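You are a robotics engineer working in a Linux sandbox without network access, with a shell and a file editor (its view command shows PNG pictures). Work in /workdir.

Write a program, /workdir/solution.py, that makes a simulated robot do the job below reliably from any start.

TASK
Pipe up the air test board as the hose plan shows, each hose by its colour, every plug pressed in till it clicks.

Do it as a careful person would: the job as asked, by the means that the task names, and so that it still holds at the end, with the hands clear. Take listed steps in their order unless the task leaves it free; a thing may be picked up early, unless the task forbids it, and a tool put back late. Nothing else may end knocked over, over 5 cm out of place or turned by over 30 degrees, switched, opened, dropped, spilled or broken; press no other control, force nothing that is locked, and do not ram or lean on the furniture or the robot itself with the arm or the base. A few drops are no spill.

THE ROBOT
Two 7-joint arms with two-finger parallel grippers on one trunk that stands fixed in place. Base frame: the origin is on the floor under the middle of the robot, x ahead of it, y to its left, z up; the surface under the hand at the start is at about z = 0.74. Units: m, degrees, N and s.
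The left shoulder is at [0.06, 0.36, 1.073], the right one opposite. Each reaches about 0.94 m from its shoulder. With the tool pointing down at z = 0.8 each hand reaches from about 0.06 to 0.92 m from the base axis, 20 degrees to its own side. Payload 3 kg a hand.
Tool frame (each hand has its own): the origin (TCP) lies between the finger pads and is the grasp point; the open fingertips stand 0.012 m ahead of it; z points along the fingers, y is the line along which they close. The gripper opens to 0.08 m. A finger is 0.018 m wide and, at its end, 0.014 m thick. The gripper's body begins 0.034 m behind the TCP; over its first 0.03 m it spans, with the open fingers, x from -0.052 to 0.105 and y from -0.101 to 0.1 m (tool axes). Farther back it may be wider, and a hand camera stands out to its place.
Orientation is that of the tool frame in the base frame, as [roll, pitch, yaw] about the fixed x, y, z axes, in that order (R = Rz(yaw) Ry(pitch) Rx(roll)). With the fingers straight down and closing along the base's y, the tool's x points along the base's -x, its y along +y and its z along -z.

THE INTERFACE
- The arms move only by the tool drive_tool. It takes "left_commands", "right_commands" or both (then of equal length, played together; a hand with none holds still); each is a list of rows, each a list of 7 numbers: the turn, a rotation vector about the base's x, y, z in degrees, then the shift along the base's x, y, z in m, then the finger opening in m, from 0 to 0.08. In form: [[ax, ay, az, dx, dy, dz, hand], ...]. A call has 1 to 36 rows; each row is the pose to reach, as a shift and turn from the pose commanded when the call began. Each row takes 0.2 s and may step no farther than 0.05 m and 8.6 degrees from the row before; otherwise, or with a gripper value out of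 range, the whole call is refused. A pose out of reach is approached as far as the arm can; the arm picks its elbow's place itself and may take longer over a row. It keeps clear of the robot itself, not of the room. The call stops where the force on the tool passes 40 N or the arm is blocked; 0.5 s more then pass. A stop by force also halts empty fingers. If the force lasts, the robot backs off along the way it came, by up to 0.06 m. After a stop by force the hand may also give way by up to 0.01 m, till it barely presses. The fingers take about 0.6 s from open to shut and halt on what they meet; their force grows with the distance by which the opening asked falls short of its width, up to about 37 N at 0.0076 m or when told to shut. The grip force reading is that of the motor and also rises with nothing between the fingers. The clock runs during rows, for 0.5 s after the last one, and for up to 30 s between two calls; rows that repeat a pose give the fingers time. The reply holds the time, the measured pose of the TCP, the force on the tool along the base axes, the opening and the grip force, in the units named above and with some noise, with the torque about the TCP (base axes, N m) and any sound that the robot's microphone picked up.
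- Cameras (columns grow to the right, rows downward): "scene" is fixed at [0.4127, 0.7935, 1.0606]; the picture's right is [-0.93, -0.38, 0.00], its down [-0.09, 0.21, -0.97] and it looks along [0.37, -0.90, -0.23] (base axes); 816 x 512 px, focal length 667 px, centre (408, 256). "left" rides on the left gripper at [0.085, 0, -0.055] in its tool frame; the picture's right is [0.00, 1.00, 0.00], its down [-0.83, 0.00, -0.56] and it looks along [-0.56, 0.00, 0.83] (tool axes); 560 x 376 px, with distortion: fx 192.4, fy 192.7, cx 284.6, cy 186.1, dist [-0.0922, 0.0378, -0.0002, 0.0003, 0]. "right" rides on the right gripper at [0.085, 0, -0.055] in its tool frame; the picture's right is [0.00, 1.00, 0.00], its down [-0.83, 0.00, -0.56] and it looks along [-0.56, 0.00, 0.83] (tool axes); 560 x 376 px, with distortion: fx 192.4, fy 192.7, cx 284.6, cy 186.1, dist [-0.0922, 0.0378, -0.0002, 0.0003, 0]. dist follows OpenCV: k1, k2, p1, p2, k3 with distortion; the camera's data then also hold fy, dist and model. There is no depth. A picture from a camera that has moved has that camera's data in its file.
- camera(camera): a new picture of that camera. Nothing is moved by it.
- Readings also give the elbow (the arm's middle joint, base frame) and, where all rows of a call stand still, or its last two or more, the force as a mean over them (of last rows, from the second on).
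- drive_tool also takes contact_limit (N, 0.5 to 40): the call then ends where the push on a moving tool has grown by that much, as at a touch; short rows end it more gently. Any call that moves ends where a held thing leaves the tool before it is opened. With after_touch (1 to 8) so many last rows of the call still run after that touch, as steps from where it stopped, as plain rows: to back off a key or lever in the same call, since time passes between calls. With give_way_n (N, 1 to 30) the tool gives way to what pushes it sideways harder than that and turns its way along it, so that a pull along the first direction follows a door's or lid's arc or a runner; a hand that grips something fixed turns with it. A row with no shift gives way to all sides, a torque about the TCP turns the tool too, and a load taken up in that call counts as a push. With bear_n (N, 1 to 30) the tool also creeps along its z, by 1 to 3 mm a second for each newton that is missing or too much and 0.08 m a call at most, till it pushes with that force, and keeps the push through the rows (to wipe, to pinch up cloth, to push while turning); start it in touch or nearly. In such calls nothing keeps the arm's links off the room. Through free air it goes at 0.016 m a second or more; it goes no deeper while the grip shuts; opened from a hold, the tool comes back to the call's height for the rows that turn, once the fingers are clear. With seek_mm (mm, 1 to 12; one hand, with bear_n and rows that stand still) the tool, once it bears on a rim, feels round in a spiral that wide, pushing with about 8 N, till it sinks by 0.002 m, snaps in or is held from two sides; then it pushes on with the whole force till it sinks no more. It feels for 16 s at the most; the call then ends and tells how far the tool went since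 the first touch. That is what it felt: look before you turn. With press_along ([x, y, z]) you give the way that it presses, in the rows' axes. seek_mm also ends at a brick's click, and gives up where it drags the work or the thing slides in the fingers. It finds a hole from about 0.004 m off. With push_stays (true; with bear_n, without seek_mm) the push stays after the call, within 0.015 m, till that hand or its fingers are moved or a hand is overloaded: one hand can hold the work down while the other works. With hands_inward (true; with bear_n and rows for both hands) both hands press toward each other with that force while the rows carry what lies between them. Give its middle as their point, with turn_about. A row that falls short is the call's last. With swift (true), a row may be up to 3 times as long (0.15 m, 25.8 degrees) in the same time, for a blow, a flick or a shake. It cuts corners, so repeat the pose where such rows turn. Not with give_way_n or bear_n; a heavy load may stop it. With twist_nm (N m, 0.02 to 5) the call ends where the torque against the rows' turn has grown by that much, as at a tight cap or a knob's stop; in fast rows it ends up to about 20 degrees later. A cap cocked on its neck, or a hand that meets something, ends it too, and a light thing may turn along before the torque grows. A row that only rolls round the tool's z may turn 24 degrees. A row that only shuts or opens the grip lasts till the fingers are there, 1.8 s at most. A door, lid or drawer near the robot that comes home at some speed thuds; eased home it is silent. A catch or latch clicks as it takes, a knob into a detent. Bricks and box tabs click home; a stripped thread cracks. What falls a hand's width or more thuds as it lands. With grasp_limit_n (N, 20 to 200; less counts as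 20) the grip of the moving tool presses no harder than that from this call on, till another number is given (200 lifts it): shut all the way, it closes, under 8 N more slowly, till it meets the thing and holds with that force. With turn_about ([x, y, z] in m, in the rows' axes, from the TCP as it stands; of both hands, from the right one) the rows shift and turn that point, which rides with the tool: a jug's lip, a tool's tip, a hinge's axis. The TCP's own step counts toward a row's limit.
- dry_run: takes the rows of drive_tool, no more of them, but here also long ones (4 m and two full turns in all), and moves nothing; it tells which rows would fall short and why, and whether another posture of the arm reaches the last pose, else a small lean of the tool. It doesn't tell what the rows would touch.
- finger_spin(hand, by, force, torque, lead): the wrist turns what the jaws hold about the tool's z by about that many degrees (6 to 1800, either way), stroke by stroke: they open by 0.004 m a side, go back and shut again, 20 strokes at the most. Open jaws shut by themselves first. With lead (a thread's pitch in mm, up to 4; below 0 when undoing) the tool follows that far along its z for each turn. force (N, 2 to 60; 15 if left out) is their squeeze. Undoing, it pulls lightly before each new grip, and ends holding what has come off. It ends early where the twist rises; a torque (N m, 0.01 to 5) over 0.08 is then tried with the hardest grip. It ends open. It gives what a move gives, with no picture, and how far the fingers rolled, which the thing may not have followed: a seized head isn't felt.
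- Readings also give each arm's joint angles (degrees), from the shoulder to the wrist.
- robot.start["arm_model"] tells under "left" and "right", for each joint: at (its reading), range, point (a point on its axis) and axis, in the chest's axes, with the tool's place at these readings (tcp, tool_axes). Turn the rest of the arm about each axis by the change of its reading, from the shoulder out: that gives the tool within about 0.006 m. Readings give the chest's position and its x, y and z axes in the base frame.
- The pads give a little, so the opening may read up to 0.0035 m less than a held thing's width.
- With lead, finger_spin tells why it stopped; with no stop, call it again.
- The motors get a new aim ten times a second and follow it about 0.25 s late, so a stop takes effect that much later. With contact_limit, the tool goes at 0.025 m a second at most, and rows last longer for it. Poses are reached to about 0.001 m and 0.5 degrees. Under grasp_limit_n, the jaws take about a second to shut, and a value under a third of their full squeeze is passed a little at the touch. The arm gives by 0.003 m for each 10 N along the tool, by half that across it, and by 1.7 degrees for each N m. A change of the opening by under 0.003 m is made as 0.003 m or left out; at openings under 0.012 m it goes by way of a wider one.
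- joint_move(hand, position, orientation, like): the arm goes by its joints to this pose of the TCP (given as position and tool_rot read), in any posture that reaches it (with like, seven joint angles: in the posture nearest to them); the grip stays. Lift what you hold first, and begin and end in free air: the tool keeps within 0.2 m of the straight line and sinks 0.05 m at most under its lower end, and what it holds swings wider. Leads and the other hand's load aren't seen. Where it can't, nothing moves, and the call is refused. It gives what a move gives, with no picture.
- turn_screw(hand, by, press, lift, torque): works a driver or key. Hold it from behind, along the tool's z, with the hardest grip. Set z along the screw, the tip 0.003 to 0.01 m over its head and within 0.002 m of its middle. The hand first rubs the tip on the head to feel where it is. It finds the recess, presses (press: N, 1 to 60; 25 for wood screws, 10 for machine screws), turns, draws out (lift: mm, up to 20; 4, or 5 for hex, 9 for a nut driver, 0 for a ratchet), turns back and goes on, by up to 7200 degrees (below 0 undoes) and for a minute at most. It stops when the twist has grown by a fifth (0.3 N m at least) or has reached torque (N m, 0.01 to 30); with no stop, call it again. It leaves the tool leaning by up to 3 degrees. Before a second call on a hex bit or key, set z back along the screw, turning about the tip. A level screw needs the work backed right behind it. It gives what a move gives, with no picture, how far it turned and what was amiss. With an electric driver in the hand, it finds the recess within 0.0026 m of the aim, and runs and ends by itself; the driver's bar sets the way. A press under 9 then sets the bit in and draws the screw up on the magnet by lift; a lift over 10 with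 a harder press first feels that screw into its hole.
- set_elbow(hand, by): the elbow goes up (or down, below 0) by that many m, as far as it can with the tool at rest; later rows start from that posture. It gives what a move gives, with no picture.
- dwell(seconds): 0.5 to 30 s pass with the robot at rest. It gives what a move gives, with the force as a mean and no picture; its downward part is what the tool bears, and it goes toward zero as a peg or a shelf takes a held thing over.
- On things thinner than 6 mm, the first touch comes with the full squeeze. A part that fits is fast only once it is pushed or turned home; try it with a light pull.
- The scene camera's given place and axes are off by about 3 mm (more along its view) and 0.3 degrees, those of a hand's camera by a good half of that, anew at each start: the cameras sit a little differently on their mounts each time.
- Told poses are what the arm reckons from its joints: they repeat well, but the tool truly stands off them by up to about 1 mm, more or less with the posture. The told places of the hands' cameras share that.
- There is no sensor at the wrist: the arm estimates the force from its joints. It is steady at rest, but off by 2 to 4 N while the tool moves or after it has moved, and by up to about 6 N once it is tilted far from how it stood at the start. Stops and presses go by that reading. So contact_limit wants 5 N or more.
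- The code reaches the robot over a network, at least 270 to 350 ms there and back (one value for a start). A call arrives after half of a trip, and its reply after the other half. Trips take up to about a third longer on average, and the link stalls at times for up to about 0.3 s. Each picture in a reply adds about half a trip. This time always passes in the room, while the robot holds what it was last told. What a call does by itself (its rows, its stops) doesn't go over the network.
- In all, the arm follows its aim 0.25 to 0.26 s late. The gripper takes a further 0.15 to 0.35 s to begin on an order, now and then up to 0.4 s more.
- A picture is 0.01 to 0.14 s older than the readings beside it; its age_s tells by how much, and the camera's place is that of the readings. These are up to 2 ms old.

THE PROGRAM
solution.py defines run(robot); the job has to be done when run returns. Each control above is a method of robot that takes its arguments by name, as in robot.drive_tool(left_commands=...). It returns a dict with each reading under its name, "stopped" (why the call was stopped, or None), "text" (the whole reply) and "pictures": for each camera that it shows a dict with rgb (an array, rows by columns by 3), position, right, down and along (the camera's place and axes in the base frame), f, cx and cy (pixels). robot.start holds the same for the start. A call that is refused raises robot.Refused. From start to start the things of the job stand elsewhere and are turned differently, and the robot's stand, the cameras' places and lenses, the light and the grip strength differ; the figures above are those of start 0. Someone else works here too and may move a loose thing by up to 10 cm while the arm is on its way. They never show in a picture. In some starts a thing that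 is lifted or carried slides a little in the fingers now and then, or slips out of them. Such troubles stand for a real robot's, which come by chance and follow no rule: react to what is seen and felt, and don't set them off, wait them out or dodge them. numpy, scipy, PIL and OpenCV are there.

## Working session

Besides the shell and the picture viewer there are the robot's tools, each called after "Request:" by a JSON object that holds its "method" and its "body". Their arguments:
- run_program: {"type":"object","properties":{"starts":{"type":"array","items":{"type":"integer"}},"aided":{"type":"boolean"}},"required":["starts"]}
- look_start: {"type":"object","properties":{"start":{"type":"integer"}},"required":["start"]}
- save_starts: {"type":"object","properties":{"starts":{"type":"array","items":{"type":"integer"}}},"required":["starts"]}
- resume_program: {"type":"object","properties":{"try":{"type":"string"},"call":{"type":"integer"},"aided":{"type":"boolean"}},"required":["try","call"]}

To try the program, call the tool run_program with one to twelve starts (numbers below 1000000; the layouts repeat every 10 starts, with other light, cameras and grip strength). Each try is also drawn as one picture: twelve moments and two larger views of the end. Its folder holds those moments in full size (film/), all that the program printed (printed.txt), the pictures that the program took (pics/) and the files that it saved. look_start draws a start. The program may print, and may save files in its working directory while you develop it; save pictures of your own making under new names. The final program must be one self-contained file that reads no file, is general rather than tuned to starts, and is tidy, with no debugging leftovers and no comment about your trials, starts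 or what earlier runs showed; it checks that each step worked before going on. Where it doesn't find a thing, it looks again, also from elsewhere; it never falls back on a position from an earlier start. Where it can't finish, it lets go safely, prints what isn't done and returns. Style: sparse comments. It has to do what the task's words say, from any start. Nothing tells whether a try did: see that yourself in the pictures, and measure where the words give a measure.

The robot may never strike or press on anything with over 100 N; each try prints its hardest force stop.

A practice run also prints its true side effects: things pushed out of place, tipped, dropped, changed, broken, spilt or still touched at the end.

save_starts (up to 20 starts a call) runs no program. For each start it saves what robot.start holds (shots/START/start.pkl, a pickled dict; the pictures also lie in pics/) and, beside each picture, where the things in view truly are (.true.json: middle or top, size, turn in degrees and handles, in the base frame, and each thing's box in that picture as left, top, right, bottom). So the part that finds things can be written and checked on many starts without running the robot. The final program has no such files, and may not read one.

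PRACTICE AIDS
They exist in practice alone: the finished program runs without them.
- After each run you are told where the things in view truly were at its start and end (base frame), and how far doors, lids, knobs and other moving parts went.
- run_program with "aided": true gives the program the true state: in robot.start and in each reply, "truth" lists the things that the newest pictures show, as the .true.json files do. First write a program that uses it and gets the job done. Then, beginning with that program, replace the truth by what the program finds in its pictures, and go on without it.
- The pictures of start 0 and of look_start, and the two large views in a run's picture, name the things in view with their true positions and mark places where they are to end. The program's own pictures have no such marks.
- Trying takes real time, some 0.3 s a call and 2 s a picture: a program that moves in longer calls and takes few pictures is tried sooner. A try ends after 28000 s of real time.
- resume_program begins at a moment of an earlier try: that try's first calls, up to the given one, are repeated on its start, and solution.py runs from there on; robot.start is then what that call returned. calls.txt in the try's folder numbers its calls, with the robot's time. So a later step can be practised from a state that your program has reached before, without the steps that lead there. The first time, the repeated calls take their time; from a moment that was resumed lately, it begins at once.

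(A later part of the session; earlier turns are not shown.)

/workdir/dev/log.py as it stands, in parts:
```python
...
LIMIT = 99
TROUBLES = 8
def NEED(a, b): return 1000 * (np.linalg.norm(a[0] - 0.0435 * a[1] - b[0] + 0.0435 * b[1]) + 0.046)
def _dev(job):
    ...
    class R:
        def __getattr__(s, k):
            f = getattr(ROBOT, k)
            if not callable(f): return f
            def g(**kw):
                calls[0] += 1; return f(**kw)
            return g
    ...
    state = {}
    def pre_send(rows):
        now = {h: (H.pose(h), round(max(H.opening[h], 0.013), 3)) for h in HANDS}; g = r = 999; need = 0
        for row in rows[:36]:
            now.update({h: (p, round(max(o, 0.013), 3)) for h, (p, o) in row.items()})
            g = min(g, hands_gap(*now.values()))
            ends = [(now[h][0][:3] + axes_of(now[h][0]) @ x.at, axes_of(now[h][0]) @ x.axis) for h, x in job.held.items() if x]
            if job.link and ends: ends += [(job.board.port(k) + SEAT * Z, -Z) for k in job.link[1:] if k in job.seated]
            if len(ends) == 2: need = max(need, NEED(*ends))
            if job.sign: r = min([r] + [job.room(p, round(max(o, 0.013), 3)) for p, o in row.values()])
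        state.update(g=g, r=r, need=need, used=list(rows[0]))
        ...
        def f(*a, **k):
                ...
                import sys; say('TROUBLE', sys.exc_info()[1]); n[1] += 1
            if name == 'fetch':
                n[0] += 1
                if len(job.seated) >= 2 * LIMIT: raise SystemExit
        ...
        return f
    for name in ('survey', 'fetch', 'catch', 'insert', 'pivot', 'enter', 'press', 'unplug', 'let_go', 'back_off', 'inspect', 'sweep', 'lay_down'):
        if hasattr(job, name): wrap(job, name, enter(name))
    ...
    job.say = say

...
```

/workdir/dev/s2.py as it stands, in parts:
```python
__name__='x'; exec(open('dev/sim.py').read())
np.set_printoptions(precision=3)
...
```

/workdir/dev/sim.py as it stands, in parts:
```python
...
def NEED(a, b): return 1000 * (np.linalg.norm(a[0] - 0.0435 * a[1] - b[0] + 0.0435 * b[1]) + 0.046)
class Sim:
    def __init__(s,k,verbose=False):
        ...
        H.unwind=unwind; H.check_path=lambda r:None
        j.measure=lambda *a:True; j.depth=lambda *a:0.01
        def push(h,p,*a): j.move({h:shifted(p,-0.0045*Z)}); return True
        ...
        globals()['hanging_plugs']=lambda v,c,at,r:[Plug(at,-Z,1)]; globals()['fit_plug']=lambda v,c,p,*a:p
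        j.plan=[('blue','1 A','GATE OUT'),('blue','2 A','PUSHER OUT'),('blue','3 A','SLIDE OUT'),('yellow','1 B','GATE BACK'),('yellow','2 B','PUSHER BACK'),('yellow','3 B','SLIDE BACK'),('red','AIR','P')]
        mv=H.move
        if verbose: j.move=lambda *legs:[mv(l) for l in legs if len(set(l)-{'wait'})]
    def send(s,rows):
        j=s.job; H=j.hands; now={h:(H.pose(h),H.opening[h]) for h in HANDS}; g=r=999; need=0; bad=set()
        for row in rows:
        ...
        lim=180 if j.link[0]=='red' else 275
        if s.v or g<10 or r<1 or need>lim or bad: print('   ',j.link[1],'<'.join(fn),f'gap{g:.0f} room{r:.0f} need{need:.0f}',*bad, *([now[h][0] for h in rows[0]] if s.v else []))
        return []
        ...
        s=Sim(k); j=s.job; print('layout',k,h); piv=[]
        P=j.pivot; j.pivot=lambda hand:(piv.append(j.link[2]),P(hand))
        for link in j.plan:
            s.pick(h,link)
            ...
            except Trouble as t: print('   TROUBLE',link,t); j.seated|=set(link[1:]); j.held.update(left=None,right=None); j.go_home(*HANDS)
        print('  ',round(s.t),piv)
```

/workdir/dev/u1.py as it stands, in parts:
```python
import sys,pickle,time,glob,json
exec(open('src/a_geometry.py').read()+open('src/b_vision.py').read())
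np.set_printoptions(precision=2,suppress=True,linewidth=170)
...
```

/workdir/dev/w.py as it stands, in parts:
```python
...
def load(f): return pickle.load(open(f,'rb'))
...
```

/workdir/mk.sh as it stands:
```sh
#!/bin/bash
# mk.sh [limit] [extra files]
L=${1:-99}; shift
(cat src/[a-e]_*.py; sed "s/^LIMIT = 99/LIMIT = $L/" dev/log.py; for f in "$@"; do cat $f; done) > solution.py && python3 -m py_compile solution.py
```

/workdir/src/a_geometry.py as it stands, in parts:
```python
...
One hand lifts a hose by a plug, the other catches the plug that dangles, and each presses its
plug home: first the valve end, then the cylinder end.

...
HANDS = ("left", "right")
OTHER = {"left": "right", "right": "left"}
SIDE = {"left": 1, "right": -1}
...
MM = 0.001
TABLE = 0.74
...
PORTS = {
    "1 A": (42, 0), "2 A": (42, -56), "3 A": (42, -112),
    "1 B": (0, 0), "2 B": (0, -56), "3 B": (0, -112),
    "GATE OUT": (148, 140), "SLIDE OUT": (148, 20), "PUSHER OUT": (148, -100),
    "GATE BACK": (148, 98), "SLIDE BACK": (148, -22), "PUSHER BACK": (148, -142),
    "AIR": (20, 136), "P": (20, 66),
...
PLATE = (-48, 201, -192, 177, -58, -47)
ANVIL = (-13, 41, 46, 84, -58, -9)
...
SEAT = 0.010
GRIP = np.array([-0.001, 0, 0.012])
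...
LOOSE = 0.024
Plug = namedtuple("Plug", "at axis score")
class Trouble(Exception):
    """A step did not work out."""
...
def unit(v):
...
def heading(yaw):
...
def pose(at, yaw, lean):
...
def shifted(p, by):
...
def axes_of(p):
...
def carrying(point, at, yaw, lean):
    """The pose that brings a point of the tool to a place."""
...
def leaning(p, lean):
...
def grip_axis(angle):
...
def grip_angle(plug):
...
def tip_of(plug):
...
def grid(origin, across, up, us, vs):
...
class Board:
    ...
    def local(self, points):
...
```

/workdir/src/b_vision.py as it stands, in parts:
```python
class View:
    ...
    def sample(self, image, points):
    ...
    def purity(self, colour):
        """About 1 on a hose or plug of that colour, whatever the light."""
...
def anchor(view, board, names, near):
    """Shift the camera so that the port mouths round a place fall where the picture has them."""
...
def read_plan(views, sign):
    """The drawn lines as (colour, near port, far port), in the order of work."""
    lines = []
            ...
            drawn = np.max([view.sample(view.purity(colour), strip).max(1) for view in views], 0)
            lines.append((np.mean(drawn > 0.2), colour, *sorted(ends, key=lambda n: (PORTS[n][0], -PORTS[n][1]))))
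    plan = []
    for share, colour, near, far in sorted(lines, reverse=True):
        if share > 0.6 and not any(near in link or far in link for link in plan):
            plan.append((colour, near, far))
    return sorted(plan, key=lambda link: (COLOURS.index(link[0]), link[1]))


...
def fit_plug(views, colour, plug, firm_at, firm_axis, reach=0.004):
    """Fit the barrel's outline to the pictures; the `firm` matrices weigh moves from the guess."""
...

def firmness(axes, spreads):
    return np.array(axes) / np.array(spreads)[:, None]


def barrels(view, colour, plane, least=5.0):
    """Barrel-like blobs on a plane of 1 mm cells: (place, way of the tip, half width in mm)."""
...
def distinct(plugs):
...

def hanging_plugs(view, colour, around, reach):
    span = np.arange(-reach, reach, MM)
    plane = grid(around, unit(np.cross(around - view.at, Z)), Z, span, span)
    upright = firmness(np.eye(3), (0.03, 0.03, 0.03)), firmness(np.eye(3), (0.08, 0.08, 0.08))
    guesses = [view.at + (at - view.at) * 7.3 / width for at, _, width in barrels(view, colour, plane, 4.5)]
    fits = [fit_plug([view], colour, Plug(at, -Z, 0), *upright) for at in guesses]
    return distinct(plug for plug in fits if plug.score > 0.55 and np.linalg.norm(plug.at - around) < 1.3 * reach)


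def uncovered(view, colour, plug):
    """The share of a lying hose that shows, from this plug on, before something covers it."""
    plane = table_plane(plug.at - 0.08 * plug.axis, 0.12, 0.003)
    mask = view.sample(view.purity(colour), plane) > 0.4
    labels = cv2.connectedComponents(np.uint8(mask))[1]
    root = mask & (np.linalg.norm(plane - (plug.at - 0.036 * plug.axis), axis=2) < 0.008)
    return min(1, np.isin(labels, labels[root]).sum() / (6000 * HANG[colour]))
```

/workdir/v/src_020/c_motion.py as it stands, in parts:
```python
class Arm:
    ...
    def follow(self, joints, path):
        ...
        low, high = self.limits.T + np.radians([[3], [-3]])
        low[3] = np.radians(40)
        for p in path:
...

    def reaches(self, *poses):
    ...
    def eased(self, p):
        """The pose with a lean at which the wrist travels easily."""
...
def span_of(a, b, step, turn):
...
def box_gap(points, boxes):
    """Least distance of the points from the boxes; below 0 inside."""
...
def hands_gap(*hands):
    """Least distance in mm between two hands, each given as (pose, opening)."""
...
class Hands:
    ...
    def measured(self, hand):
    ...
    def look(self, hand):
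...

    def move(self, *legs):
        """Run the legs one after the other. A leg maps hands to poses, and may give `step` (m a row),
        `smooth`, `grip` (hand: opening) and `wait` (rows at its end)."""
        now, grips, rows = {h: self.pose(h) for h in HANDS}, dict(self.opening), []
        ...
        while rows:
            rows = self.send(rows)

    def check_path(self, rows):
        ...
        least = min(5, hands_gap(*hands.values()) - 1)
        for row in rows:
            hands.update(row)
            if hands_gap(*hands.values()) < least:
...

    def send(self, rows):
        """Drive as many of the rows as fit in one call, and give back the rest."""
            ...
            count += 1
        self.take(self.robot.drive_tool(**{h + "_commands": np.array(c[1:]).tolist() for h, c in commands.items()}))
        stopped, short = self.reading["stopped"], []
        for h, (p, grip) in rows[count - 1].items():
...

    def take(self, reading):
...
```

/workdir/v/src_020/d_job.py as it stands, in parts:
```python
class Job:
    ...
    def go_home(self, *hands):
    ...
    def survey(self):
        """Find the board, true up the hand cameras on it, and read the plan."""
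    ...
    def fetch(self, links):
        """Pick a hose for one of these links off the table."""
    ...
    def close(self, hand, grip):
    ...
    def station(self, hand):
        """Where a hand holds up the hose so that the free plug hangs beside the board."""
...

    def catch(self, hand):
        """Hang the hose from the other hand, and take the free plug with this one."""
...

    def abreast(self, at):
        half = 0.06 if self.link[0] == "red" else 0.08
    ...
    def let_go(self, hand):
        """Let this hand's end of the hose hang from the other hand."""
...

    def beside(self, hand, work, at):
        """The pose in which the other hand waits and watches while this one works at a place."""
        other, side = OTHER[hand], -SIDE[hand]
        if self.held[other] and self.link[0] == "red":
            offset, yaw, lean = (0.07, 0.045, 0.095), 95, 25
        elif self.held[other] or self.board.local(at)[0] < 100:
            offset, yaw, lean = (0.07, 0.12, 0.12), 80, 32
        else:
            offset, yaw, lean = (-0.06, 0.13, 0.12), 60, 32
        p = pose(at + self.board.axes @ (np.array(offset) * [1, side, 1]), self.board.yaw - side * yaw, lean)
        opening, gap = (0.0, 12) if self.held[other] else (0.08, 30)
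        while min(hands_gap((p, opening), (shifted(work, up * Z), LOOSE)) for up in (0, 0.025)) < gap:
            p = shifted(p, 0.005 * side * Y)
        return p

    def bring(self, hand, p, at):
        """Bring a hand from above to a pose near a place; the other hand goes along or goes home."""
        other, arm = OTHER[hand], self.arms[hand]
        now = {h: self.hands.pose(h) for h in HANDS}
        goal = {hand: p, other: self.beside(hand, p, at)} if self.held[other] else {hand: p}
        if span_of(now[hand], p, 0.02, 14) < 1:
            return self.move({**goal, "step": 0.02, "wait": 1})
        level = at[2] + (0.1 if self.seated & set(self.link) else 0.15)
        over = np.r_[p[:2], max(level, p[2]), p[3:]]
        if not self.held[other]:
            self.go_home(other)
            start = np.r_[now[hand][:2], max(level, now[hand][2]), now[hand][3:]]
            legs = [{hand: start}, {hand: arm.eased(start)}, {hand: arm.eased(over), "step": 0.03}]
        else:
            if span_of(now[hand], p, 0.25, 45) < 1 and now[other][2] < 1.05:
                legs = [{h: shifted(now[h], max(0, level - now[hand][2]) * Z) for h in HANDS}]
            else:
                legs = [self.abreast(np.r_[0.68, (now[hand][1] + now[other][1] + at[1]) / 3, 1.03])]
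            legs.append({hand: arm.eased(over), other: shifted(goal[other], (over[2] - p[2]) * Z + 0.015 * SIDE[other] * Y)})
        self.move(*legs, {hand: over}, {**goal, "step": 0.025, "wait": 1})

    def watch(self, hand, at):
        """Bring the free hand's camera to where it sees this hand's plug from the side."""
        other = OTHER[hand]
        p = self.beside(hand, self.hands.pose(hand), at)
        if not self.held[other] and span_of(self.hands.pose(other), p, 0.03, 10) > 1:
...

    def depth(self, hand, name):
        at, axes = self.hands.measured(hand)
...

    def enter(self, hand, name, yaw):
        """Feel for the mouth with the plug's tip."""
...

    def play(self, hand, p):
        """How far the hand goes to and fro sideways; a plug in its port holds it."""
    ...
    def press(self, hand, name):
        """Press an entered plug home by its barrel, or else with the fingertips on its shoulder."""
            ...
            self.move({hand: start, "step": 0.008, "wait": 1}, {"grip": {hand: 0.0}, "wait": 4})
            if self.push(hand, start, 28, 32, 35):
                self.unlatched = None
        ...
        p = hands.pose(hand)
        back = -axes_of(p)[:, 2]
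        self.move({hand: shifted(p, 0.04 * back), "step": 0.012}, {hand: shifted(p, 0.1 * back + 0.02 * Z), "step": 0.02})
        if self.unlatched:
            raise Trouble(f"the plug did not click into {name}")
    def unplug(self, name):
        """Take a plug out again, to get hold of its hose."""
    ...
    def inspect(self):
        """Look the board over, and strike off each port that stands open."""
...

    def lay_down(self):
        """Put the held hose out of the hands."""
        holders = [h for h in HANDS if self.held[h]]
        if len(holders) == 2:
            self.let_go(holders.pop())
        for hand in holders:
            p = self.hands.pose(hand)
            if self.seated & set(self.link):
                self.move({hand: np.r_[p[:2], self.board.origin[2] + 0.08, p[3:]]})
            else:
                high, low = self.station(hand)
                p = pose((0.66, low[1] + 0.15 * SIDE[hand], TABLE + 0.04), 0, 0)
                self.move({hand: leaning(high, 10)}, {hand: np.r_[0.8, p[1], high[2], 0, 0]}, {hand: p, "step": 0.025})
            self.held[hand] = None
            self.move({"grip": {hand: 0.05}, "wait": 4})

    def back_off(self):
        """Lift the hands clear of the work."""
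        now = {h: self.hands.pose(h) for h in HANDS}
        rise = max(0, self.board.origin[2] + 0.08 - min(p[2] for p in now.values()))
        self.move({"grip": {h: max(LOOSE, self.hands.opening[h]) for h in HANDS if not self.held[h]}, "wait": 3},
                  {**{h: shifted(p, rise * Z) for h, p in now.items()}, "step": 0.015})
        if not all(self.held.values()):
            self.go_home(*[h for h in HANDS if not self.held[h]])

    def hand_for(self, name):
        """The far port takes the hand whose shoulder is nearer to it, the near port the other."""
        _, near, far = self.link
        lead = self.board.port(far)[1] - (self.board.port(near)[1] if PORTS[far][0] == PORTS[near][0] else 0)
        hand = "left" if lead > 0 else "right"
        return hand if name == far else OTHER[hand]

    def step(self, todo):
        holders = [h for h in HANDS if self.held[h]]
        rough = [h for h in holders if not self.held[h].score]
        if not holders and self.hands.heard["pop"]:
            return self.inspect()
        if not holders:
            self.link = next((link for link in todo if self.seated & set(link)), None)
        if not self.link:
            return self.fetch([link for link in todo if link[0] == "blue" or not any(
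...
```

View /workdir/v/a.png

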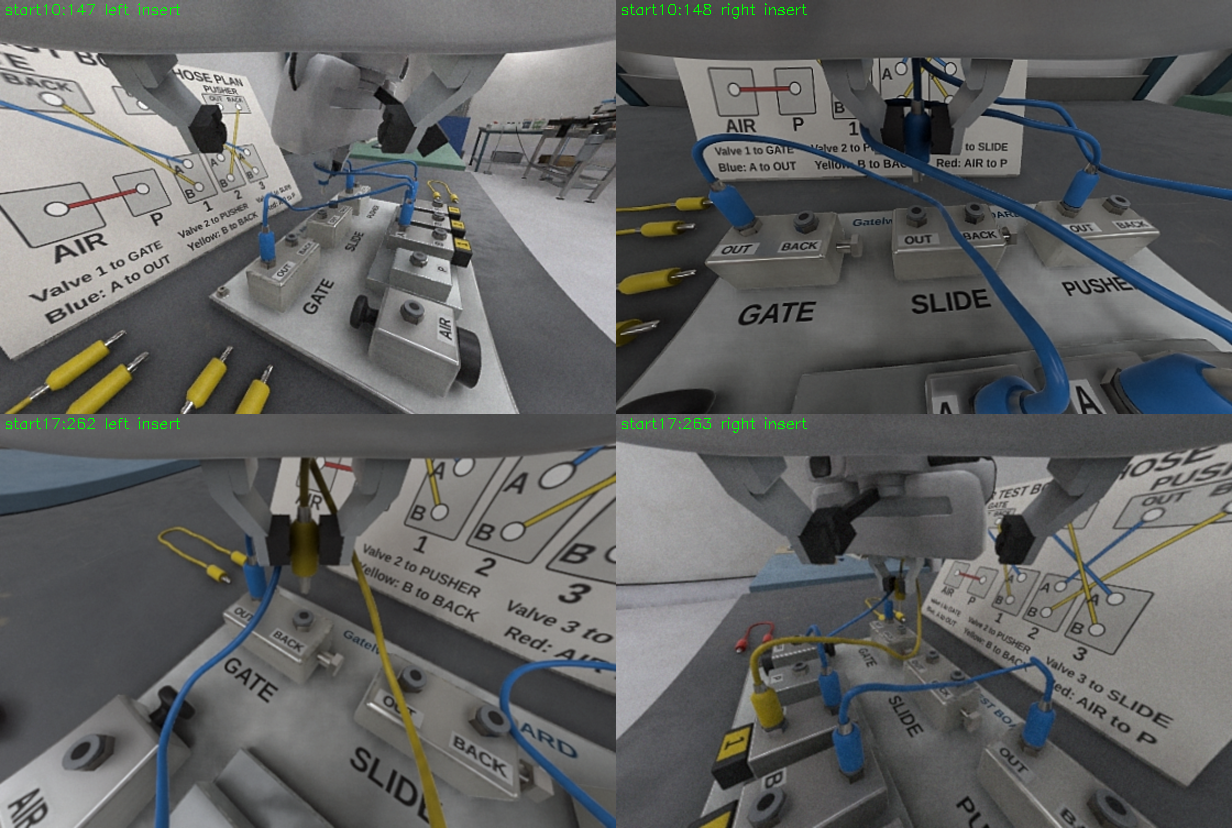

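```bash
cd /workdir && python3 - <<'EOF'
def sub(p,*pairs):
    s=open(p).read()
    for a,b in pairs:
        assert s.count(a)==1,(p,a[:60],s.count(a))
        s=s.replace(a,b)
    open(p,'w').write(s)
def block(p,start,end,new):
    s=open(p).read(); i=s.index(start); j=s.index(end,i) if end else len(s); open(p,'w').write(s[:i]+new+s[j:])
open('dev/ed.py','w').write('''
def sub(p,*pairs):
    s=open(p).read()
    for a,b in pairs:
        assert s.count(a)==1,(p,a[:60],s.count(a))
        s=s.replace(a,b)
    open(p,'w').write(s)
def block(p,start,end,new):
    s=open(p).read(); i=s.index(start); j=s.index(end,i) if end else len(s); open(p,'w').write(s[:i]+new+s[j:])
A,B,C,D='src/a_geometry.py','src/b_vision.py','src/c_motion.py','src/d_job.py'
''')
A,B,C,D='src/a_geometry.py','src/b_vision.py','src/c_motion.py','src/d_job.py'
sub(A,("first the valve end, then the cylinder end.","first the cylinder end, then the valve end."))
sub(B,("(colour, near port, far port), in the order of work","(colour, first port, second port), in the order of work"),
 ("key=lambda n: (PORTS[n][0], -PORTS[n][1]))","key=PORTS.get, reverse=True)"),
 ("""    for share, colour, near, far in sorted(lines, reverse=True):
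        if share > 0.6 and not any(near in link or far in link for link in plan):
            plan.append((colour, near, far))""","""    for share, colour, first, second in sorted(lines, reverse=True):
        if share > 0.6 and not any(first in link or second in link for link in plan):
            plan.append((colour, first, second))"""),
 ("def firmness(",'''def centred(view, colour, plug, side):
    """The plug shifted along `side` to the middle of its barrel in the picture."""
    span = np.linspace(-0.012, 0.012, 97)
    cover = view.sample(view.purity(colour), grid(plug.at, plug.axis, side, np.arange(-14, 8) * MM, span)).clip(0.3, 0.6) - 0.3
    return plug._replace(at=plug.at + np.median(cover @ span / (cover.sum(1) + 1e-6)).clip(-0.002, 0.002) * side)


def firmness('''))
block(B,"def hanging_plugs","def uncovered",'''def hanging_plugs(view, colour, around, reach):
    span, sight = np.arange(-reach, reach, MM), unit((around - view.at) * [1, 1, 0])
    loose = firmness(np.eye(3), (0.03, 0.03, 0.03)), firmness(np.eye(3), (0.15, 0.15, 0.15))
    fits = []
    for at, way, width in barrels(view, colour, grid(around, np.cross(sight, Z), Z, span, span), 4.5):
        at, ways = view.at + (at - view.at) * 7.3 / width, (-Z, way if way[2] < 0.3 else -way)
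        for way, toward in itertools.product(ways, (0, 0.7, -0.7)):
            fit = fit_plug([view], colour, Plug(at, unit(way + toward * sight), 0), *loose)
            fits.append(fit._replace(score=fit.score - 0.1 * (1 + fit.axis[2])))
            if fits[-1].score > 0.9:
                break
    return distinct(plug for plug in fits if plug.score > 0.6 and np.linalg.norm(plug.at - around) < 1.3 * reach)


''')
sub(C,("def move(self, *legs):","def move(self, *legs, gently=False):"),
 ('''`smooth`, `grip` (hand: opening) and `wait` (rows at its end)."""''','''`smooth`, `grip` (hand: opening) and `wait` (rows at its end). A gentle move stops at a touch."""'''),
 ("rows = self.send(rows)",'rows = self.send(rows, {"contact_limit": 15} if gently else {})'),
 ("def send(self, rows):","def send(self, rows, limits):"),
 ('''        self.take(self.robot.drive_tool(**{h + "_commands": np.array(c[1:]).tolist() for h, c in commands.items()}))
''','''        commands = {h + "_commands": np.array(c[1:]).tolist() for h, c in commands.items()}
        self.take(self.robot.drive_tool(**commands, **limits))
'''))
block(D,"    def catch(","    def abreast",'''    def hoist(self, hand):
        """Lift the hose straight up till it hangs free, and carry it to the station."""
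        now, (high, _) = self.hands.pose(hand), self.station(hand)
        if span_of(now, high, 0.01, 3) < 1:
            return
        self.go_home(OTHER[hand])
        if box_gap(self.board.local(now[None, :3]) * [1, 1, 0], [PLATE]) < 60:
            up = pose((0.68, now[1], high[2]), now[3], 15)
            self.move({hand: up}, gently=True)
            self.move({hand: leaning(high, 15), "step": 0.02}, {hand: high, "smooth": True})
        else:
            up = shifted(now, 0.1 * Z)
            middle = pose(np.r_[(now[:2] + high[:2]) / 2, max(up[2], high[2] - 0.12)], (now[3] + high[3]) / 2, 0)
            self.move({hand: up, "step": 0.025}, {hand: middle, "step": 0.03},
                      {hand: leaning(high, 10), "step": 0.03}, {hand: high, "smooth": True})

    def catch(self, hand):
        """Hang the hose from the other hand, and take the free plug with this one."""
        holder, colour = OTHER[hand], self.link[0]
        self.hoist(holder)
        low, yaw = self.station(holder)[1], 50 * SIDE[holder]
        for aside, back in ((0.08, 0.09), (0.11, 0.14), (0.03, 0.14)):
            p = shifted(carrying(GRIP, low, yaw, 47), 0.04 * Z - back * heading(yaw) + aside * heading(yaw - 90 * SIDE[holder]))
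            self.move({hand: self.arms[hand].eased(p), "grip": {hand: 0.05}}, {hand: p, "wait": 4})
            first = self.hands.look(hand)
            found = hanging_plugs(first, colour, low, 0.12)
            if found:
                break
        else:
            raise Trouble(f"the free {colour} plug was not seen")
        plug = min(found, key=lambda q: q.at[2])
        self.move({hand: shifted(carrying(GRIP, plug.at, yaw, 47), -0.05 * heading(yaw)), "wait": 2})
        last = None
        for _ in range(6):
            second = self.hands.look(hand)
            found = hanging_plugs(second, colour, plug.at, 0.05)
            if found and last and np.linalg.norm(np.cross(found[0].at - last[0].at, unit(plug.at - second.at))) < 0.0008:
                break
            last = found
            self.move({"grip": {hand: 0.05}, "wait": 2})
        if not found:
            raise Trouble(f"the free {colour} plug was lost from sight")
        loose = firmness(np.eye(3), (0.02, 0.02, 0.02)), firmness(np.eye(3), (0.15, 0.15, 0.15))
        plug = max((fit_plug([first, second], colour, q, *loose) for q in (found[0], found[0]._replace(axis=plug.axis))),
                   key=lambda q: q.score)
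        plug = plug if plug.score > 0.7 else found[0]
        slant = np.degrees(np.arctan2(plug.axis @ heading(yaw), -plug.axis[2]))
        lean = np.clip(47 + slant, 30, 60)
        self.move({hand: carrying(GRIP, plug.at, yaw, lean), "step": 0.015, "grip": {hand: 0.036}, "wait": 1})
        self.close(hand, Plug(GRIP, grip_axis(lean - slant), 1))

''')
block(D,"    def beside(","    def depth(",'''    def beside(self, hand, work, at):
        """The pose in which the other hand waits and watches while this one works at a place."""
        other, side = OTHER[hand], -SIDE[hand]
        opening, gap = (0.0, 12) if self.held[other] else (0.08, 30)
        spots = [(70, 120, 120, 80, 32), (20, 125, 120, 70, 40), (-10, 130, 120, 60, 40), (-40, 130, 120, 50, 40),
                 (-70, 130, 120, 40, 40)][1 if self.board.local(at)[0] > 100 else 0:]
        if self.held[other] and self.link[0] == "red":
            spots = [(70, 45, 95, 95, 25)]
        for x, y, z, yaw, lean in spots:
            p = pose(at + self.board.axes @ np.array([x, side * y, z]) * MM, self.board.yaw - side * yaw, lean)
            while min(hands_gap((p, opening), (shifted(work, up * Z), LOOSE)) for up in (0, 0.025)) < gap:
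                p = shifted(p, 0.005 * side * Y)
            if self.arms[other].reaches(shifted(p, 0.1 * Z), p):
                break
        return p

    def bring(self, hand, p, at):
        """Bring a hand from above to a pose near a place; the other hand goes along or goes home."""
        other, arm = OTHER[hand], self.arms[hand]
        now = {h: self.hands.pose(h) for h in HANDS}
        goal = {hand: p, other: self.beside(hand, p, at)} if self.held[other] else {hand: p}
        if span_of(now[hand], p, 0.05, 14) < 1:
            return self.move({**goal, "wait": 1}, gently=True)
        tethered = self.held[hand] and self.seated & set(self.link)
        level = at[2] + (0.1 if tethered and self.link[0] == "red" else 0.14)
        over = np.r_[p[:2], max(level, p[2]), p[3:]]
        rise = max(0, level - now[hand][2]) * Z
        if self.held[other]:
            both = {hand: arm.eased(over), other: shifted(goal[other], (over[2] - p[2]) * Z + 0.015 * SIDE[other] * Y)}
            if span_of(now[hand], p, 0.3, 60) < 1 and now[other][2] < 1.05:
                legs = [{h: shifted(now[h], rise) for h in HANDS}, both]
            else:
                self.move(self.abreast(np.r_[0.68, (now[hand][1] + now[other][1] + at[1]) / 3, 1.03]), both)
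                legs = []
        else:
            self.go_home(other)
            start = shifted(now[hand], rise)
            legs = [{hand: start}, {hand: arm.eased(start)}, {hand: arm.eased(over)}]
            if not self.held[hand]:
                self.move(*legs)
                legs = []
        self.move(*legs, {hand: over}, {**goal, "wait": 1}, gently=True)

    def watch(self, hand, at):
        """Bring the free hand's camera to where it sees this hand's plug from the side."""
        other = OTHER[hand]
        p = self.beside(hand, self.hands.pose(hand), at)
        if not self.held[other] and span_of(self.hands.pose(other), p, 0.03, 10) > 1:
            with contextlib.suppress(OutOfReach):
                self.move({other: leaning(shifted(p, 0.08 * Z + 0.07 * SIDE[other] * Y), 15), "grip": {other: 0.08}},
                          {other: p, "step": 0.02, "wait": 1})

    def port_yaw(self, hand, name, plug):
        """The heading with the most room at the port, or None if this grip leaves none."""
        options = []
        inward = -SIDE[hand] * (40 if self.link[0] == "red" else 25 if PORTS[name][0] > 100 else 10)
        for yaw in range(-40, 41, 5):
            p = carrying(plug.at, self.board.port(name) + SEAT * Z, self.board.yaw + yaw, grip_angle(plug))
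            room = self.room(p, LOOSE, self.seated - {name})
            if room > 4:
                options.append((min(room, 12) - 0.08 * abs(yaw - inward), p))
        for _, p in sorted(options, key=lambda o: -o[0]):
            if self.arms[hand].reaches(self.arms[hand].eased(shifted(p, 0.15 * Z)), shifted(p, 0.11 * Z), p):
                return p[3]
        return None

    def pivot(self, hand):
        """Swing the plug into line with the fingers by pushing its stem against a block."""
        plug, board, angle = self.held[hand], self.board, 15
        swung = Plug(plug.at + 0.0105 * (grip_axis(angle) - plug.axis), grip_axis(angle), plug.score)
        face, middle, top = ANVIL[1], PORTS["P"][1], ANVIL[5]
        start = carrying(tip_of(plug), board.at(face + 8, middle, top - 8), board.yaw, 10)
        end = carrying(tip_of(swung), board.at(face + 1, middle, top - 8), board.yaw, 10)
        self.bring(hand, shifted(start, 0.035 * Z), board.at(face, middle))
        self.move({hand: start, "step": 0.012}, {hand: end, "step": 0.004, "wait": 2},
                  {hand: shifted(end, 0.008 * board.axes[:, 0])}, {hand: shifted(end, 0.04 * Z + 0.008 * board.axes[:, 0])})
        self.held[hand] = swung

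    def measure(self, hand, name):
        """See how the plug sits in the fingers, against the port mouths round it."""
        colour, port, plug = self.link[0], self.board.port(name), self.held[hand]
        views = [anchor(self.hands.look(h), self.board, PORTS.keys() - self.seated, port) for h in HANDS]
        at, axes = self.hands.measured(hand)
        firm = firmness(axes.T, (0.003, 0.001, 0.003)), firmness(axes.T, (0.12, 0.005, 0.12))
        fits = []
        for slide, swing in itertools.product((0, 0.005, -0.005), (0, 18, -18, 40)):
            axis = grip_axis(grip_angle(plug) + swing)
            guess = Plug(at + axes @ (plug.at + (0.0105 + slide) * axis - 0.0105 * plug.axis), axes @ axis, 0)
            fits.append(fit_plug(views, colour, guess, *firm))
            if fits[0].score > 0.8:
                break
        fit = max(fits, key=lambda f: f.score - 0.08 * (f is not fits[0]))
        if fit.score > 0.45:
            fit = centred(views[HANDS.index(hand)], colour, fit, axes[:, 1])
            self.held[hand] = Plug((fit.at - at) @ axes, fit.axis @ axes, fit.score)
        return fit.score > 0.45

    def insert(self, hand, name):
        port, height, pivots = self.board.port(name), 0.025, 0
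        offsets = [(0, 0), (0, 0), (-2, 0), (2, 0), (0, 2), (0, -2)]
        for _ in range(10):
            plug = self.held[hand]
            yaw = self.port_yaw(hand, name, plug)
            if yaw is None and grip_angle(plug) > 20 and pivots < 2:
                self.pivot(hand)
                pivots += 1
                continue
            if yaw is None or not offsets or height > 0.07:
                break
            self.bring(hand, carrying(tip_of(plug), port + height * Z, yaw, grip_angle(plug)), port)
            self.watch(hand, port)
            if not self.measure(hand, name):
                height += 0.02
            elif abs(grip_angle(self.held[hand]) - grip_angle(plug)) < 8 and self.enter(hand, name, yaw, *offsets.pop(0)):
                return self.press(hand, name)
        self.held[hand] = self.held[hand]._replace(score=0)
        raise Trouble(f"this grip does not bring the plug into port {name}")

''')
block(D,"    def enter(","    def play(",'''    def enter(self, hand, name, yaw, ahead, aside):
        """Dip the plug's tip at the mouth, so many mm off the aim, and tell whether it went in."""
        plug, aim = self.held[hand], self.board.port(name) + MM * (ahead * heading(yaw) + aside * heading(yaw + 90))
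        mouth = carrying(tip_of(plug), aim, yaw, grip_angle(plug))
        self.move({hand: shifted(mouth, 0.004 * Z), "step": 0.008, "wait": 1},
                  {hand: shifted(mouth, -0.009 * Z), "step": 0.004, "wait": 1})
        if self.depth(hand, name) > 0.003:
            return True
        self.move({hand: shifted(mouth, 0.01 * Z), "step": 0.008})
        return False

    def push(self, hand, start, *forces):
        """Push straight down, harder by stages and at last with a wiggle, and tell whether it clicked.

        The arm yields outward under the load, so it aims inward."""
        hands = self.hands
        way = -Z - 0.2 * unit((start[:3] - self.arms[hand].points[0]) * [1, 1, 0])
        clicks, reach = hands.heard["snap"], 0.0155
        for force in (*forces, 0):
            end = shifted(start, reach * way)
            self.move({hand: end, "step": 0.004, "wait": 2})
            if hands.heard["snap"] > clicks:
                return True
            reach += np.clip((force - hands.force(hand)[2]) / 1500, 0, 0.005)
        self.move(*[{hand: shifted(end, 0.003 * heading(yaw)), "step": 0.002} for yaw in (0, 180, 90, 270)], {hand: end, "wait": 1})
        return hands.heard["snap"] > clicks

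''')
sub(D,("self.push(hand, start, 28, 32, 35)","self.push(hand, start, 28, 32)"),
('''        back = -axes_of(p)[:, 2]
        self.move({hand: shifted(p, 0.04 * back), "step": 0.012}, {hand: shifted(p, 0.1 * back + 0.02 * Z), "step": 0.02})
''','''        clear = shifted(p, -0.035 * axes_of(p)[:, 2])
        self.move({hand: clear}, {hand: shifted(clear, 0.12 * Z - 0.06 * heading(p[3]))}, gently=True)
'''))
block(D,"    def lay_down(",None,'''    def lay_down(self):
        """Put the held hose out of the hands."""
        holders = [h for h in HANDS if self.held[h]]
        try:
            if len(holders) == 2:
                self.let_go(holders.pop())
            for hand in holders:
                p = self.hands.pose(hand)
                if self.seated & set(self.link):
                    p[2] = self.board.origin[2] + 0.08
                else:
                    self.hoist(hand)
                    high, low = self.station(hand)
                    self.move({hand: leaning(high, 10)})
                    p = pose((0.68, low[1] + 0.2 * SIDE[hand], TABLE + 0.035), 0, 0)
                self.move({hand: p}, gently=True)
        finally:
            self.held.update(dict.fromkeys(HANDS))
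            self.move({"grip": dict.fromkeys(HANDS, 0.05), "wait": 4})

    def back_off(self):
        """Lift the hands clear of the work."""
        now = {h: self.hands.pose(h) for h in HANDS}
        rise = self.board.origin[2] + (0.08 if any(self.held.values()) else 0.16) - min(p[2] for p in now.values())
        self.move({"grip": {h: max(LOOSE, self.hands.opening[h]) for h in HANDS if not self.held[h]}, "wait": 3})
        self.move({h: shifted(p, max(0, rise) * Z) for h, p in now.items()}, gently=True)
        self.go_home(*[h for h in HANDS if not self.held[h]])

    def hand_for(self, name):
        """The first port takes the hand on whose side it lies, the second port the other hand."""
        _, first, second = self.link
        lead = self.board.port(first)[1] - (self.board.port(second)[1] if PORTS[first][0] == PORTS[second][0] else 0)
        hand = "left" if lead > 0 else "right"
        return hand if name == first else OTHER[hand]

    def due(self, todo):
        """Blue goes before the yellow of the same cylinder, whose plug would be in the way; red goes last."""
        blue = {link[1].split()[0] for link in todo if link[0] == "blue"}
        return [link for link in todo if link[0] == "blue" or link[0] == "yellow" and link[1].split()[0] not in blue] or todo

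    def step(self, todo):
        holders = [h for h in HANDS if self.held[h]]
        rough = [h for h in holders if not self.held[h].score]
        if not holders and self.hands.heard["pop"]:
            return self.inspect()
        if not holders:
            self.link = next((link for link in todo if self.seated & set(link)), None)
        if not self.link:
            return self.fetch(self.due(todo))
        placed = [name for name in self.link[1:] if name in self.seated]
        if self.unlatched or placed and (rough or not holders):
            self.unplug(self.unlatched or placed[0])
        elif placed:
            self.insert(holders[0], next(name for name in self.link[1:] if name not in placed))
            self.go_home(*HANDS)
            if not self.todo():
                self.inspect()
        elif len(holders) == 1:
            self.catch(OTHER[holders[0]])
        elif rough:
            self.let_go(rough[0])
        else:
            self.insert(self.hand_for(self.link[1]), self.link[1])

    def todo(self):
        return [link for link in self.plan if self.unlatched in link or not self.seated >= set(link[1:])]

    def work(self):
        self.survey()
        troubles, faults = Counter(), (Trouble, self.hands.robot.Refused)
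        while todo := [link for link in self.todo() if troubles[link] < 9]:
            try:
                self.step(todo)
            except faults as trouble:
                print(f"{trouble}; trying again"[:120])
                troubles[self.link] += 1
                remedies = [self.back_off] + [self.lay_down, self.back_off] * (troubles[self.link] % 3 == 0)
                for remedy in remedies:
                    with contextlib.suppress(*faults):
                        remedy()


def run(robot):
    Job(robot).work()
''')
sub('dev/log.py',("def pre_send(rows):","def pre_send(rows, limits):"),("'press', 'unplug'","'press', 'hoist', 'unplug'"),("if not callable(f): return f","if not callable(f) or k == 'Refused': return f"))
sub('dev/sim.py',("def send(s,rows):","def send(s,rows,limits):"),
 ("j.plan=[('blue','1 A','GATE OUT'),('blue','2 A','PUSHER OUT'),('blue','3 A','SLIDE OUT'),('yellow','1 B','GATE BACK'),('yellow','2 B','PUSHER BACK'),('yellow','3 B','SLIDE BACK'),('red','AIR','P')]",
  "j.plan=[('blue','GATE OUT','1 A'),('blue','PUSHER OUT','2 A'),('blue','SLIDE OUT','3 A'),('yellow','GATE BACK','1 B'),('yellow','PUSHER BACK','2 B'),('yellow','SLIDE BACK','3 B'),('red','AIR','P')]\n        be=j.beside; s.spots=[]\n        def beside(h,w,at):\n            p=be(h,w,at); s.spots.append((j.link[1][:1]+j.link[1][-1:],*np.round(j.board.local(p[:3])-j.board.local(at))[:2].astype(int).tolist(),round(w[3]),round(w[4]))) if j.board.local(at)[0]>100 and (not s.spots or s.spots[-1][0]!=j.link[1][:1]+j.link[1][-1:]) else 0; return p\n        j.beside=beside"),
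 ("j.move=lambda *legs:[mv(l) for l","j.move=lambda *legs,**k:[mv(l,**k) for l"),("piv.append(j.link[2])","piv.append(j.link[1])"),("print('  ',round(s.t),piv)","print('  ',round(s.t),piv,s.spots)"),
 ("        g=r=999; need=0; bad=set()" if 0 else "        for row in rows:\n","        if limits: s.t+=max(sum(np.linalg.norm(b[h][0][:3]-a[h][0][:3]) for a,b in zip([now]+rows,rows)) for h in rows[0])/0.025-0.2*len(rows)\n        for row in rows:\n"))
EOF
nproc; for k in 0 4 7 8; do python3 dev/sim.py $k > v/sim$k.txt 2>&1 & done; wait; cat v/sim[0478].txt | cut -c1-260
```

```text
2
layout 0 left
    GATE BACK press<insert<step gap-2 room21 need210
    AIR bring<insert<step gap1 room49 need188
Traceback (most recent call last):
  File "/workdir/dev/sim.py", line 52, in <module>
    while link in j.todo(): j.step(j.todo())
                            ~~~~~~^^^^^^^^^^
  File "<string>", line 1186, in step
  File "<string>", line 1127, in inspect
  File "<string>", line 282, in find_mouths
  File "<string>", line 264, in find_mouth
AttributeError: type object 'V' has no attribute 'sees'
layout 4 left
    GATE BACK press<insert<step gap-2 room21 need210
    AIR bring<insert<step gap1 room49 need188
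Traceback (most recent call last):
  File "/workdir/dev/sim.py", line 52, in <module>
    while link in j.todo(): j.step(j.todo())
                            ~~~~~~^^^^^^^^^^
  File "<string>", line 1186, in step
  File "<string>", line 1127, in inspect
  File "<string>", line 282, in find_mouths
  File "<string>", line 264, in find_mouth
AttributeError: type object 'V' has no attribute 'sees'
layout 7 left
    GATE BACK press<insert<step gap-2 room21 need210
    SLIDE BACK enter<insert<step gap8 room14 need211
    SLIDE BACK push<press<insert gap9 room10 need214
    SLIDE BACK release<press<insert gap9 room10 need214
    SLIDE BACK press<insert<step gap2 room30 need214
    AIR bring<insert<step gap1 room49 need188 right
    AIR bring<insert<step gap164 room37 need157 right
Traceback (most recent call last):
  File "/workdir/dev/sim.py", line 52, in <module>
    while link in j.todo(): j.step(j.todo())
                            ~~~~~~^^^^^^^^^^
  File "<string>", line 1186, in step
  File "<string>", line 1127, in inspect
  File "<string>", line 282, in find_mouths
  File "<string>", line 264, in find_mouth
AttributeError: type object 'V' has no attribute 'sees'
layout 8 left
    AIR bring<insert<step gap1 room49 need188
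Traceback (most recent call last):
  File "/workdir/dev/sim.py", line 52, in <module>
    while link in j.todo(): j.step(j.todo())
                            ~~~~~~^^^^^^^^^^
  File "<string>", line 1186, in step
  File "<string>", line 1127, in inspect
  File "<string>", line 282, in find_mouths
  File "<string>", line 264, in find_mouth
AttributeError: type object 'V' has no attribute 'sees'
```

```bash
cd /workdir && python3 - <<'EOF'
exec(open('dev/ed.py').read())
sub(D,("if span_of(now[hand], p, 0.3, 60) < 1 and now[other][2] < 1.05:","if span_of(now[hand], p, 0.3, 60) < 1 and max(q[2] for q in now.values()) < 1.05:"),
("for up in (0, 0.025)) < gap:","for up in (-0.04, 0, 0.025)) < gap:"),
("{hand: shifted(clear, 0.12 * Z - 0.06 * heading(p[3]))}","{hand: shifted(clear, (-0.06, 0.05 * SIDE[hand], 0.11))}"))
sub('dev/sim.py',("j.measure=lambda *a:True;","j.measure=lambda *a:True; j.inspect=lambda:0;"))
EOF
for k in 0 7; do python3 dev/sim.py $k > v/sim$k.txt 2>&1 & done; wait; for k in 4 8; do python3 dev/sim.py $k > v/sim$k.txt 2>&1 & done; wait; cat v/sim[0478].txt | cut -c1-300
```

```text
layout 0 left
   616 ['SLIDE OUT', 'GATE BACK', 'SLIDE BACK'] [('GT', 20, -125, -25, 45), ('PT', 20, 125, 35, 47), ('ST', 20, 125, 25, 15), ('GK', 20, -140, 20, 15), ('PK', 20, 125, 15, 47), ('SK', 20, 125, 40, 15)]
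layout 0 right
   617 ['SLIDE OUT', 'GATE BACK', 'SLIDE BACK'] [('GT', 20, -125, -25, 47), ('PT', 20, 125, 35, 45), ('ST', 20, 125, 25, 15), ('GK', 20, -140, 20, 15), ('PK', 20, 125, 15, 45), ('SK', 20, 125, 40, 15)]
layout 4 left
   611 ['SLIDE OUT', 'GATE BACK', 'SLIDE BACK'] [('GT', 20, -125, -25, 45), ('PT', 20, 125, 35, 47), ('ST', 20, -125, -25, 15), ('GK', 20, -140, 20, 15), ('PK', 20, 125, 15, 47), ('SK', 20, 125, 40, 15)]
layout 4 right
   611 ['SLIDE OUT', 'GATE BACK', 'SLIDE BACK'] [('GT', 20, -125, -25, 47), ('PT', 20, 125, 35, 45), ('ST', 20, -125, -25, 15), ('GK', 20, -140, 20, 15), ('PK', 20, 125, 15, 45), ('SK', 20, 125, 40, 15)]
layout 7 left
    AIR bring<insert<step gap18 room128 need170 right
    AIR bring<insert<step gap24 room49 need131 right
    AIR go_home<bring<insert gap124 room172 need147 left
    AIR bring<insert<step gap164 room37 need157 right
   607 ['SLIDE OUT', 'GATE BACK', 'SLIDE BACK'] [('GT', 20, -125, -25, 45), ('PT', 20, 125, 35, 47), ('ST', 20, -125, -25, 15), ('GK', 20, -140, 20, 15), ('PK', 20, 125, 15, 47), ('SK', 20, -150, 40, 15)]
layout 7 right
    AIR bring<insert<step gap18 room107 need170 right
    AIR bring<insert<step gap24 room49 need131 right
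    AIR bring<insert<step gap163 room38 need158 right
   606 ['SLIDE OUT', 'GATE BACK', 'SLIDE BACK'] [('GT', 20, -125, -25, 47), ('PT', 20, 125, 35, 45), ('ST', 20, -125, -25, 15), ('GK', 20, -140, 20, 15), ('PK', 20, 125, 15, 45), ('SK', 20, -150, 40, 15)]
layout 8 left
   620 ['SLIDE OUT', 'GATE BACK', 'SLIDE BACK'] [('GT', 20, -125, -25, 45), ('PT', 20, 125, 35, 47), ('ST', 20, 125, 25, 15), ('GK', 20, 125, 40, 15), ('PK', -10, 135, 15, 47), ('SK', 20, 125, 40, 15)]
layout 8 right
   621 ['SLIDE OUT', 'GATE BACK', 'SLIDE BACK'] [('GT', 20, -125, -25, 47), ('PT', 20, 125, 35, 45), ('ST', 20, 125, 25, 15), ('GK', 20, 125, 40, 15), ('PK', -10, 135, 15, 45), ('SK', 20, 125, 40, 15)]
```

```bash
cd /workdir && python3 - <<'EOF'
exec(open('dev/ed.py').read())
sub(D,("spots = [(70, 45, 95, 95, 25)]","spots = [(70, 45, 95, 95, 25), (55, 45, 95, 85, 35)]"))
EOF
sed -i 's/for link in j.plan:/for link in j.plan[int(sys.argv[2]) if sys.argv[2:] else 0:]:/' dev/sim.py; python3 dev/sim.py 7,4 6 | cut -c1-200; cat dev/sum.py; ./mk.sh
```

```text
layout 7 left
    AIR bring<insert<step gap-0 room134 need170
    AIR bring<insert<step gap7 room49 need126
    AIR go_home<bring<insert gap109 room172 need144 left
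   74 [] []
layout 7 right
    AIR bring<insert<step gap0 room134 need170
    AIR bring<insert<step gap8 room49 need127
   74 [] []
layout 4 left
   75 [] []
layout 4 right
   75 [] []
# sum.py run-prefix : one line per run, then troubles
import sys,glob,re
for d in sorted(glob.glob('runs/'+sys.argv[1]+'*')):
    L=open(d+'/log.txt').read().split('\n'); out=[]; cur=None
    for l in L:
        if l.startswith('enter'): cur=[re.findall(r"'([^']*)'",l)[1].replace(' ',''),int(l.split('#')[1]),0,'']; out.append(cur)
        if l.startswith('press'): cur[2]=(int(l.split('#')[1])-cur[1]+1)//2
        if l.startswith('  play'): cur[3]+='t'+l.split()[1]
        if 'heard' in l and cur: cur[3]+=''.join({'snap':'+'}.get(w,f'<{w}>') for w in re.findall(r'\w+',l.split('heard')[1]))
    print(d[5:],' '.join(f"{n}{'' if p==1 else '('+str(p)+')'}{s}" for n,_,p,s in out))
    step=''
    for i,l in enumerate(L):
        if re.match('[a-z]',l) and not l.startswith('back_off'): step=l
        if l.startswith('TROUBLE'): print('    ',step,'|',L[i-1].split()[-1],l[8:110])
        if l.startswith('  open') or 'measured False' in l: print('    ',step,l[:40])
```

```bash
cd /workdir && for s in "(60, 45, 95, 90, 25)" "(50, 50, 95, 95, 25)" "(70, 45, 95, 85, 25)"; do sed -i -E "s/spots = \[\(70, 45, 95, 95, 25\).*/spots = [(70, 45, 95, 95, 25), $s]/" src/d_job.py; echo $s; python3 dev/sim.py 7 6 | cut -c1-200; done
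```

```text
(60, 45, 95, 90, 25)
layout 7 left
    AIR bring<insert<step gap5 room134 need170
    AIR go_home<bring<insert gap111 room172 need142 left
   74 [] []
layout 7 right
    AIR bring<insert<step gap6 room134 need170
   75 [] []
(50, 50, 95, 95, 25)
layout 7 left
    AIR bring<insert<step gap5 room134 need170
    AIR go_home<bring<insert gap120 room172 need136 left
   74 [] []
layout 7 right
    AIR bring<insert<step gap5 room134 need170
   74 [] []
(70, 45, 95, 85, 25)
layout 7 left
    AIR bring<insert<step gap8 room134 need170
    AIR go_home<bring<insert gap109 room172 need150 left
   75 [] []
layout 7 right
    AIR bring<insert<step gap8 room134 need170
   75 [] []
```

```bash
cd /workdir && sed -i -E "s/spots = \[\(70, 45, 95, 95, 25\).*/spots = [(70, 45, 95, 95, 25)]/" src/d_job.py; sed 's/^class Sim:/_f=Arm.follow\nimport inspect as _i\nclass Sim:/' dev/sim.py > v/sim2.py; sed -i 's/np.radians(40)/np.radians(30)/' src/c_motion.py; sed -i "s/\*bad, /*bad, np.degrees(s.q['right']).round(), /; s/if s.v or g<10/if 1 or g<10/" v/sim2.py; python3 v/sim2.py 7 6 | head -14| cut -c1-200; sed -i 's/np.radians(30)/np.radians(40)/' src/c_motion.py; python3 -c "
import pickle;s=pickle.load(open('shots/0/start.pkl','rb'));print(s['arm_model']['right']['range'])"
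```

```text
layout 7 left
    AIR hoist<catch<step gap581 room33 need0 [  3.  -1. -14. 126.  -0.  55. -11.]
    AIR catch<step gap100 room153 need0 [ 22.  38.  20. 100.   2.  -2. -19.]
    AIR catch<step gap86 room128 need0 [ 40.  46.   8.  91.   4.  -3. -11.]
    AIR catch<step gap86 room128 need0 [ 40.  46.   8.  91.   4.  -3. -11.]
    AIR catch<step gap55 room115 need0 [ 42.  54.   5.  74.   4.   5. -10.]
    AIR close<catch<step gap55 room115 need0 [ 42.  54.   5.  74.   4.   5. -10.]
    AIR bring<insert<step gap18 room134 need170 right [ 25.  68.  22.  30.   0.  72. -61.]
    AIR bring<insert<step gap24 room49 need131 right [ 25.  68.  22.  30.   0.  72. -61.]
    AIR enter<insert<step gap40 room15 need144 [ 25.  68.  22.  30.   0.  72. -61.]
    AIR push<press<insert gap57 room11 need147 [ 25.  68.  22.  30.   0.  72. -61.]
    AIR release<press<insert gap57 room11 need147 [ 25.  68.  22.  30.   0.  72. -61.]
    AIR press<insert<step gap58 room36 need147 [ 25.  68.  22.  30.   0.  72. -61.]
    AIR go_home<bring<insert gap124 room172 need147 left [ 25.  68.  22.  30.   0.  72. -61.]
[[-164.0, 164.0], [-99.0, 99.0], [-164.0, 164.0], [6.0, 174.0], [-164.0, 164.0], [-33.0, 179.0], [-209.0, 119.0]]
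```

```bash
cd /workdir && sed -i 's/0.015 \* SIDE\[other\] \* Y/0.03 * SIDE[other] * Y/' src/d_job.py; sed 's/if s.v or g<10/if g<30 or g<10/' dev/sim.py > v/sim2.py; for s in "(70, 45, 95, 85, 25)" "(75, 45, 95, 80, 25)"; do sed -i -E "s/spots = \[\(70, 45, 95, 95, 25\).*/spots = [(70, 45, 95, 95, 25), $s]/" src/d_job.py; echo $s; python3 v/sim2.py 7,0 6 | cut -c1-200; done
```

```text
(70, 45, 95, 85, 25)
layout 7 left
    AIR bring<insert<step gap17 room134 need170
    AIR bring<insert<step gap22 room49 need141
    AIR enter<insert<step gap27 room15 need147
    AIR go_home<bring<insert gap109 room172 need150 left
   75 [] []
layout 7 right
    AIR bring<insert<step gap17 room134 need170
    AIR bring<insert<step gap23 room49 need142
    AIR enter<insert<step gap28 room15 need147
   75 [] []
layout 0 left
    AIR bring<insert<step gap27 room134 need170
   75 [] []
layout 0 right
    AIR bring<insert<step gap27 room134 need170
   75 [] []
(75, 45, 95, 80, 25)
layout 7 left
    AIR bring<insert<step gap14 room134 need170
    AIR bring<insert<step gap16 room49 need147
    AIR enter<insert<step gap19 room15 need152
    AIR go_home<bring<insert gap106 room172 need155 left
   75 [] []
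layout 7 right
    AIR bring<insert<step gap14 room134 need170
    AIR bring<insert<step gap17 room49 need147
    AIR enter<insert<step gap21 room15 need152
   75 [] []
layout 0 left
    AIR bring<insert<step gap27 room134 need170
   75 [] []
layout 0 right
    AIR bring<insert<step gap27 room134 need170
   75 [] []
```

```bash
cd /workdir && sed -i -E "s/spots = \[\(70, 45, 95, 95, 25\).*/spots = [(70, 45, 95, 95, 25), (70, 45, 95, 85, 25)]/" src/d_job.py; sed -i 's/^TROUBLES = 8/TROUBLES = 5/' dev/log.py; ./mk.sh
```

```text
(no output)
```

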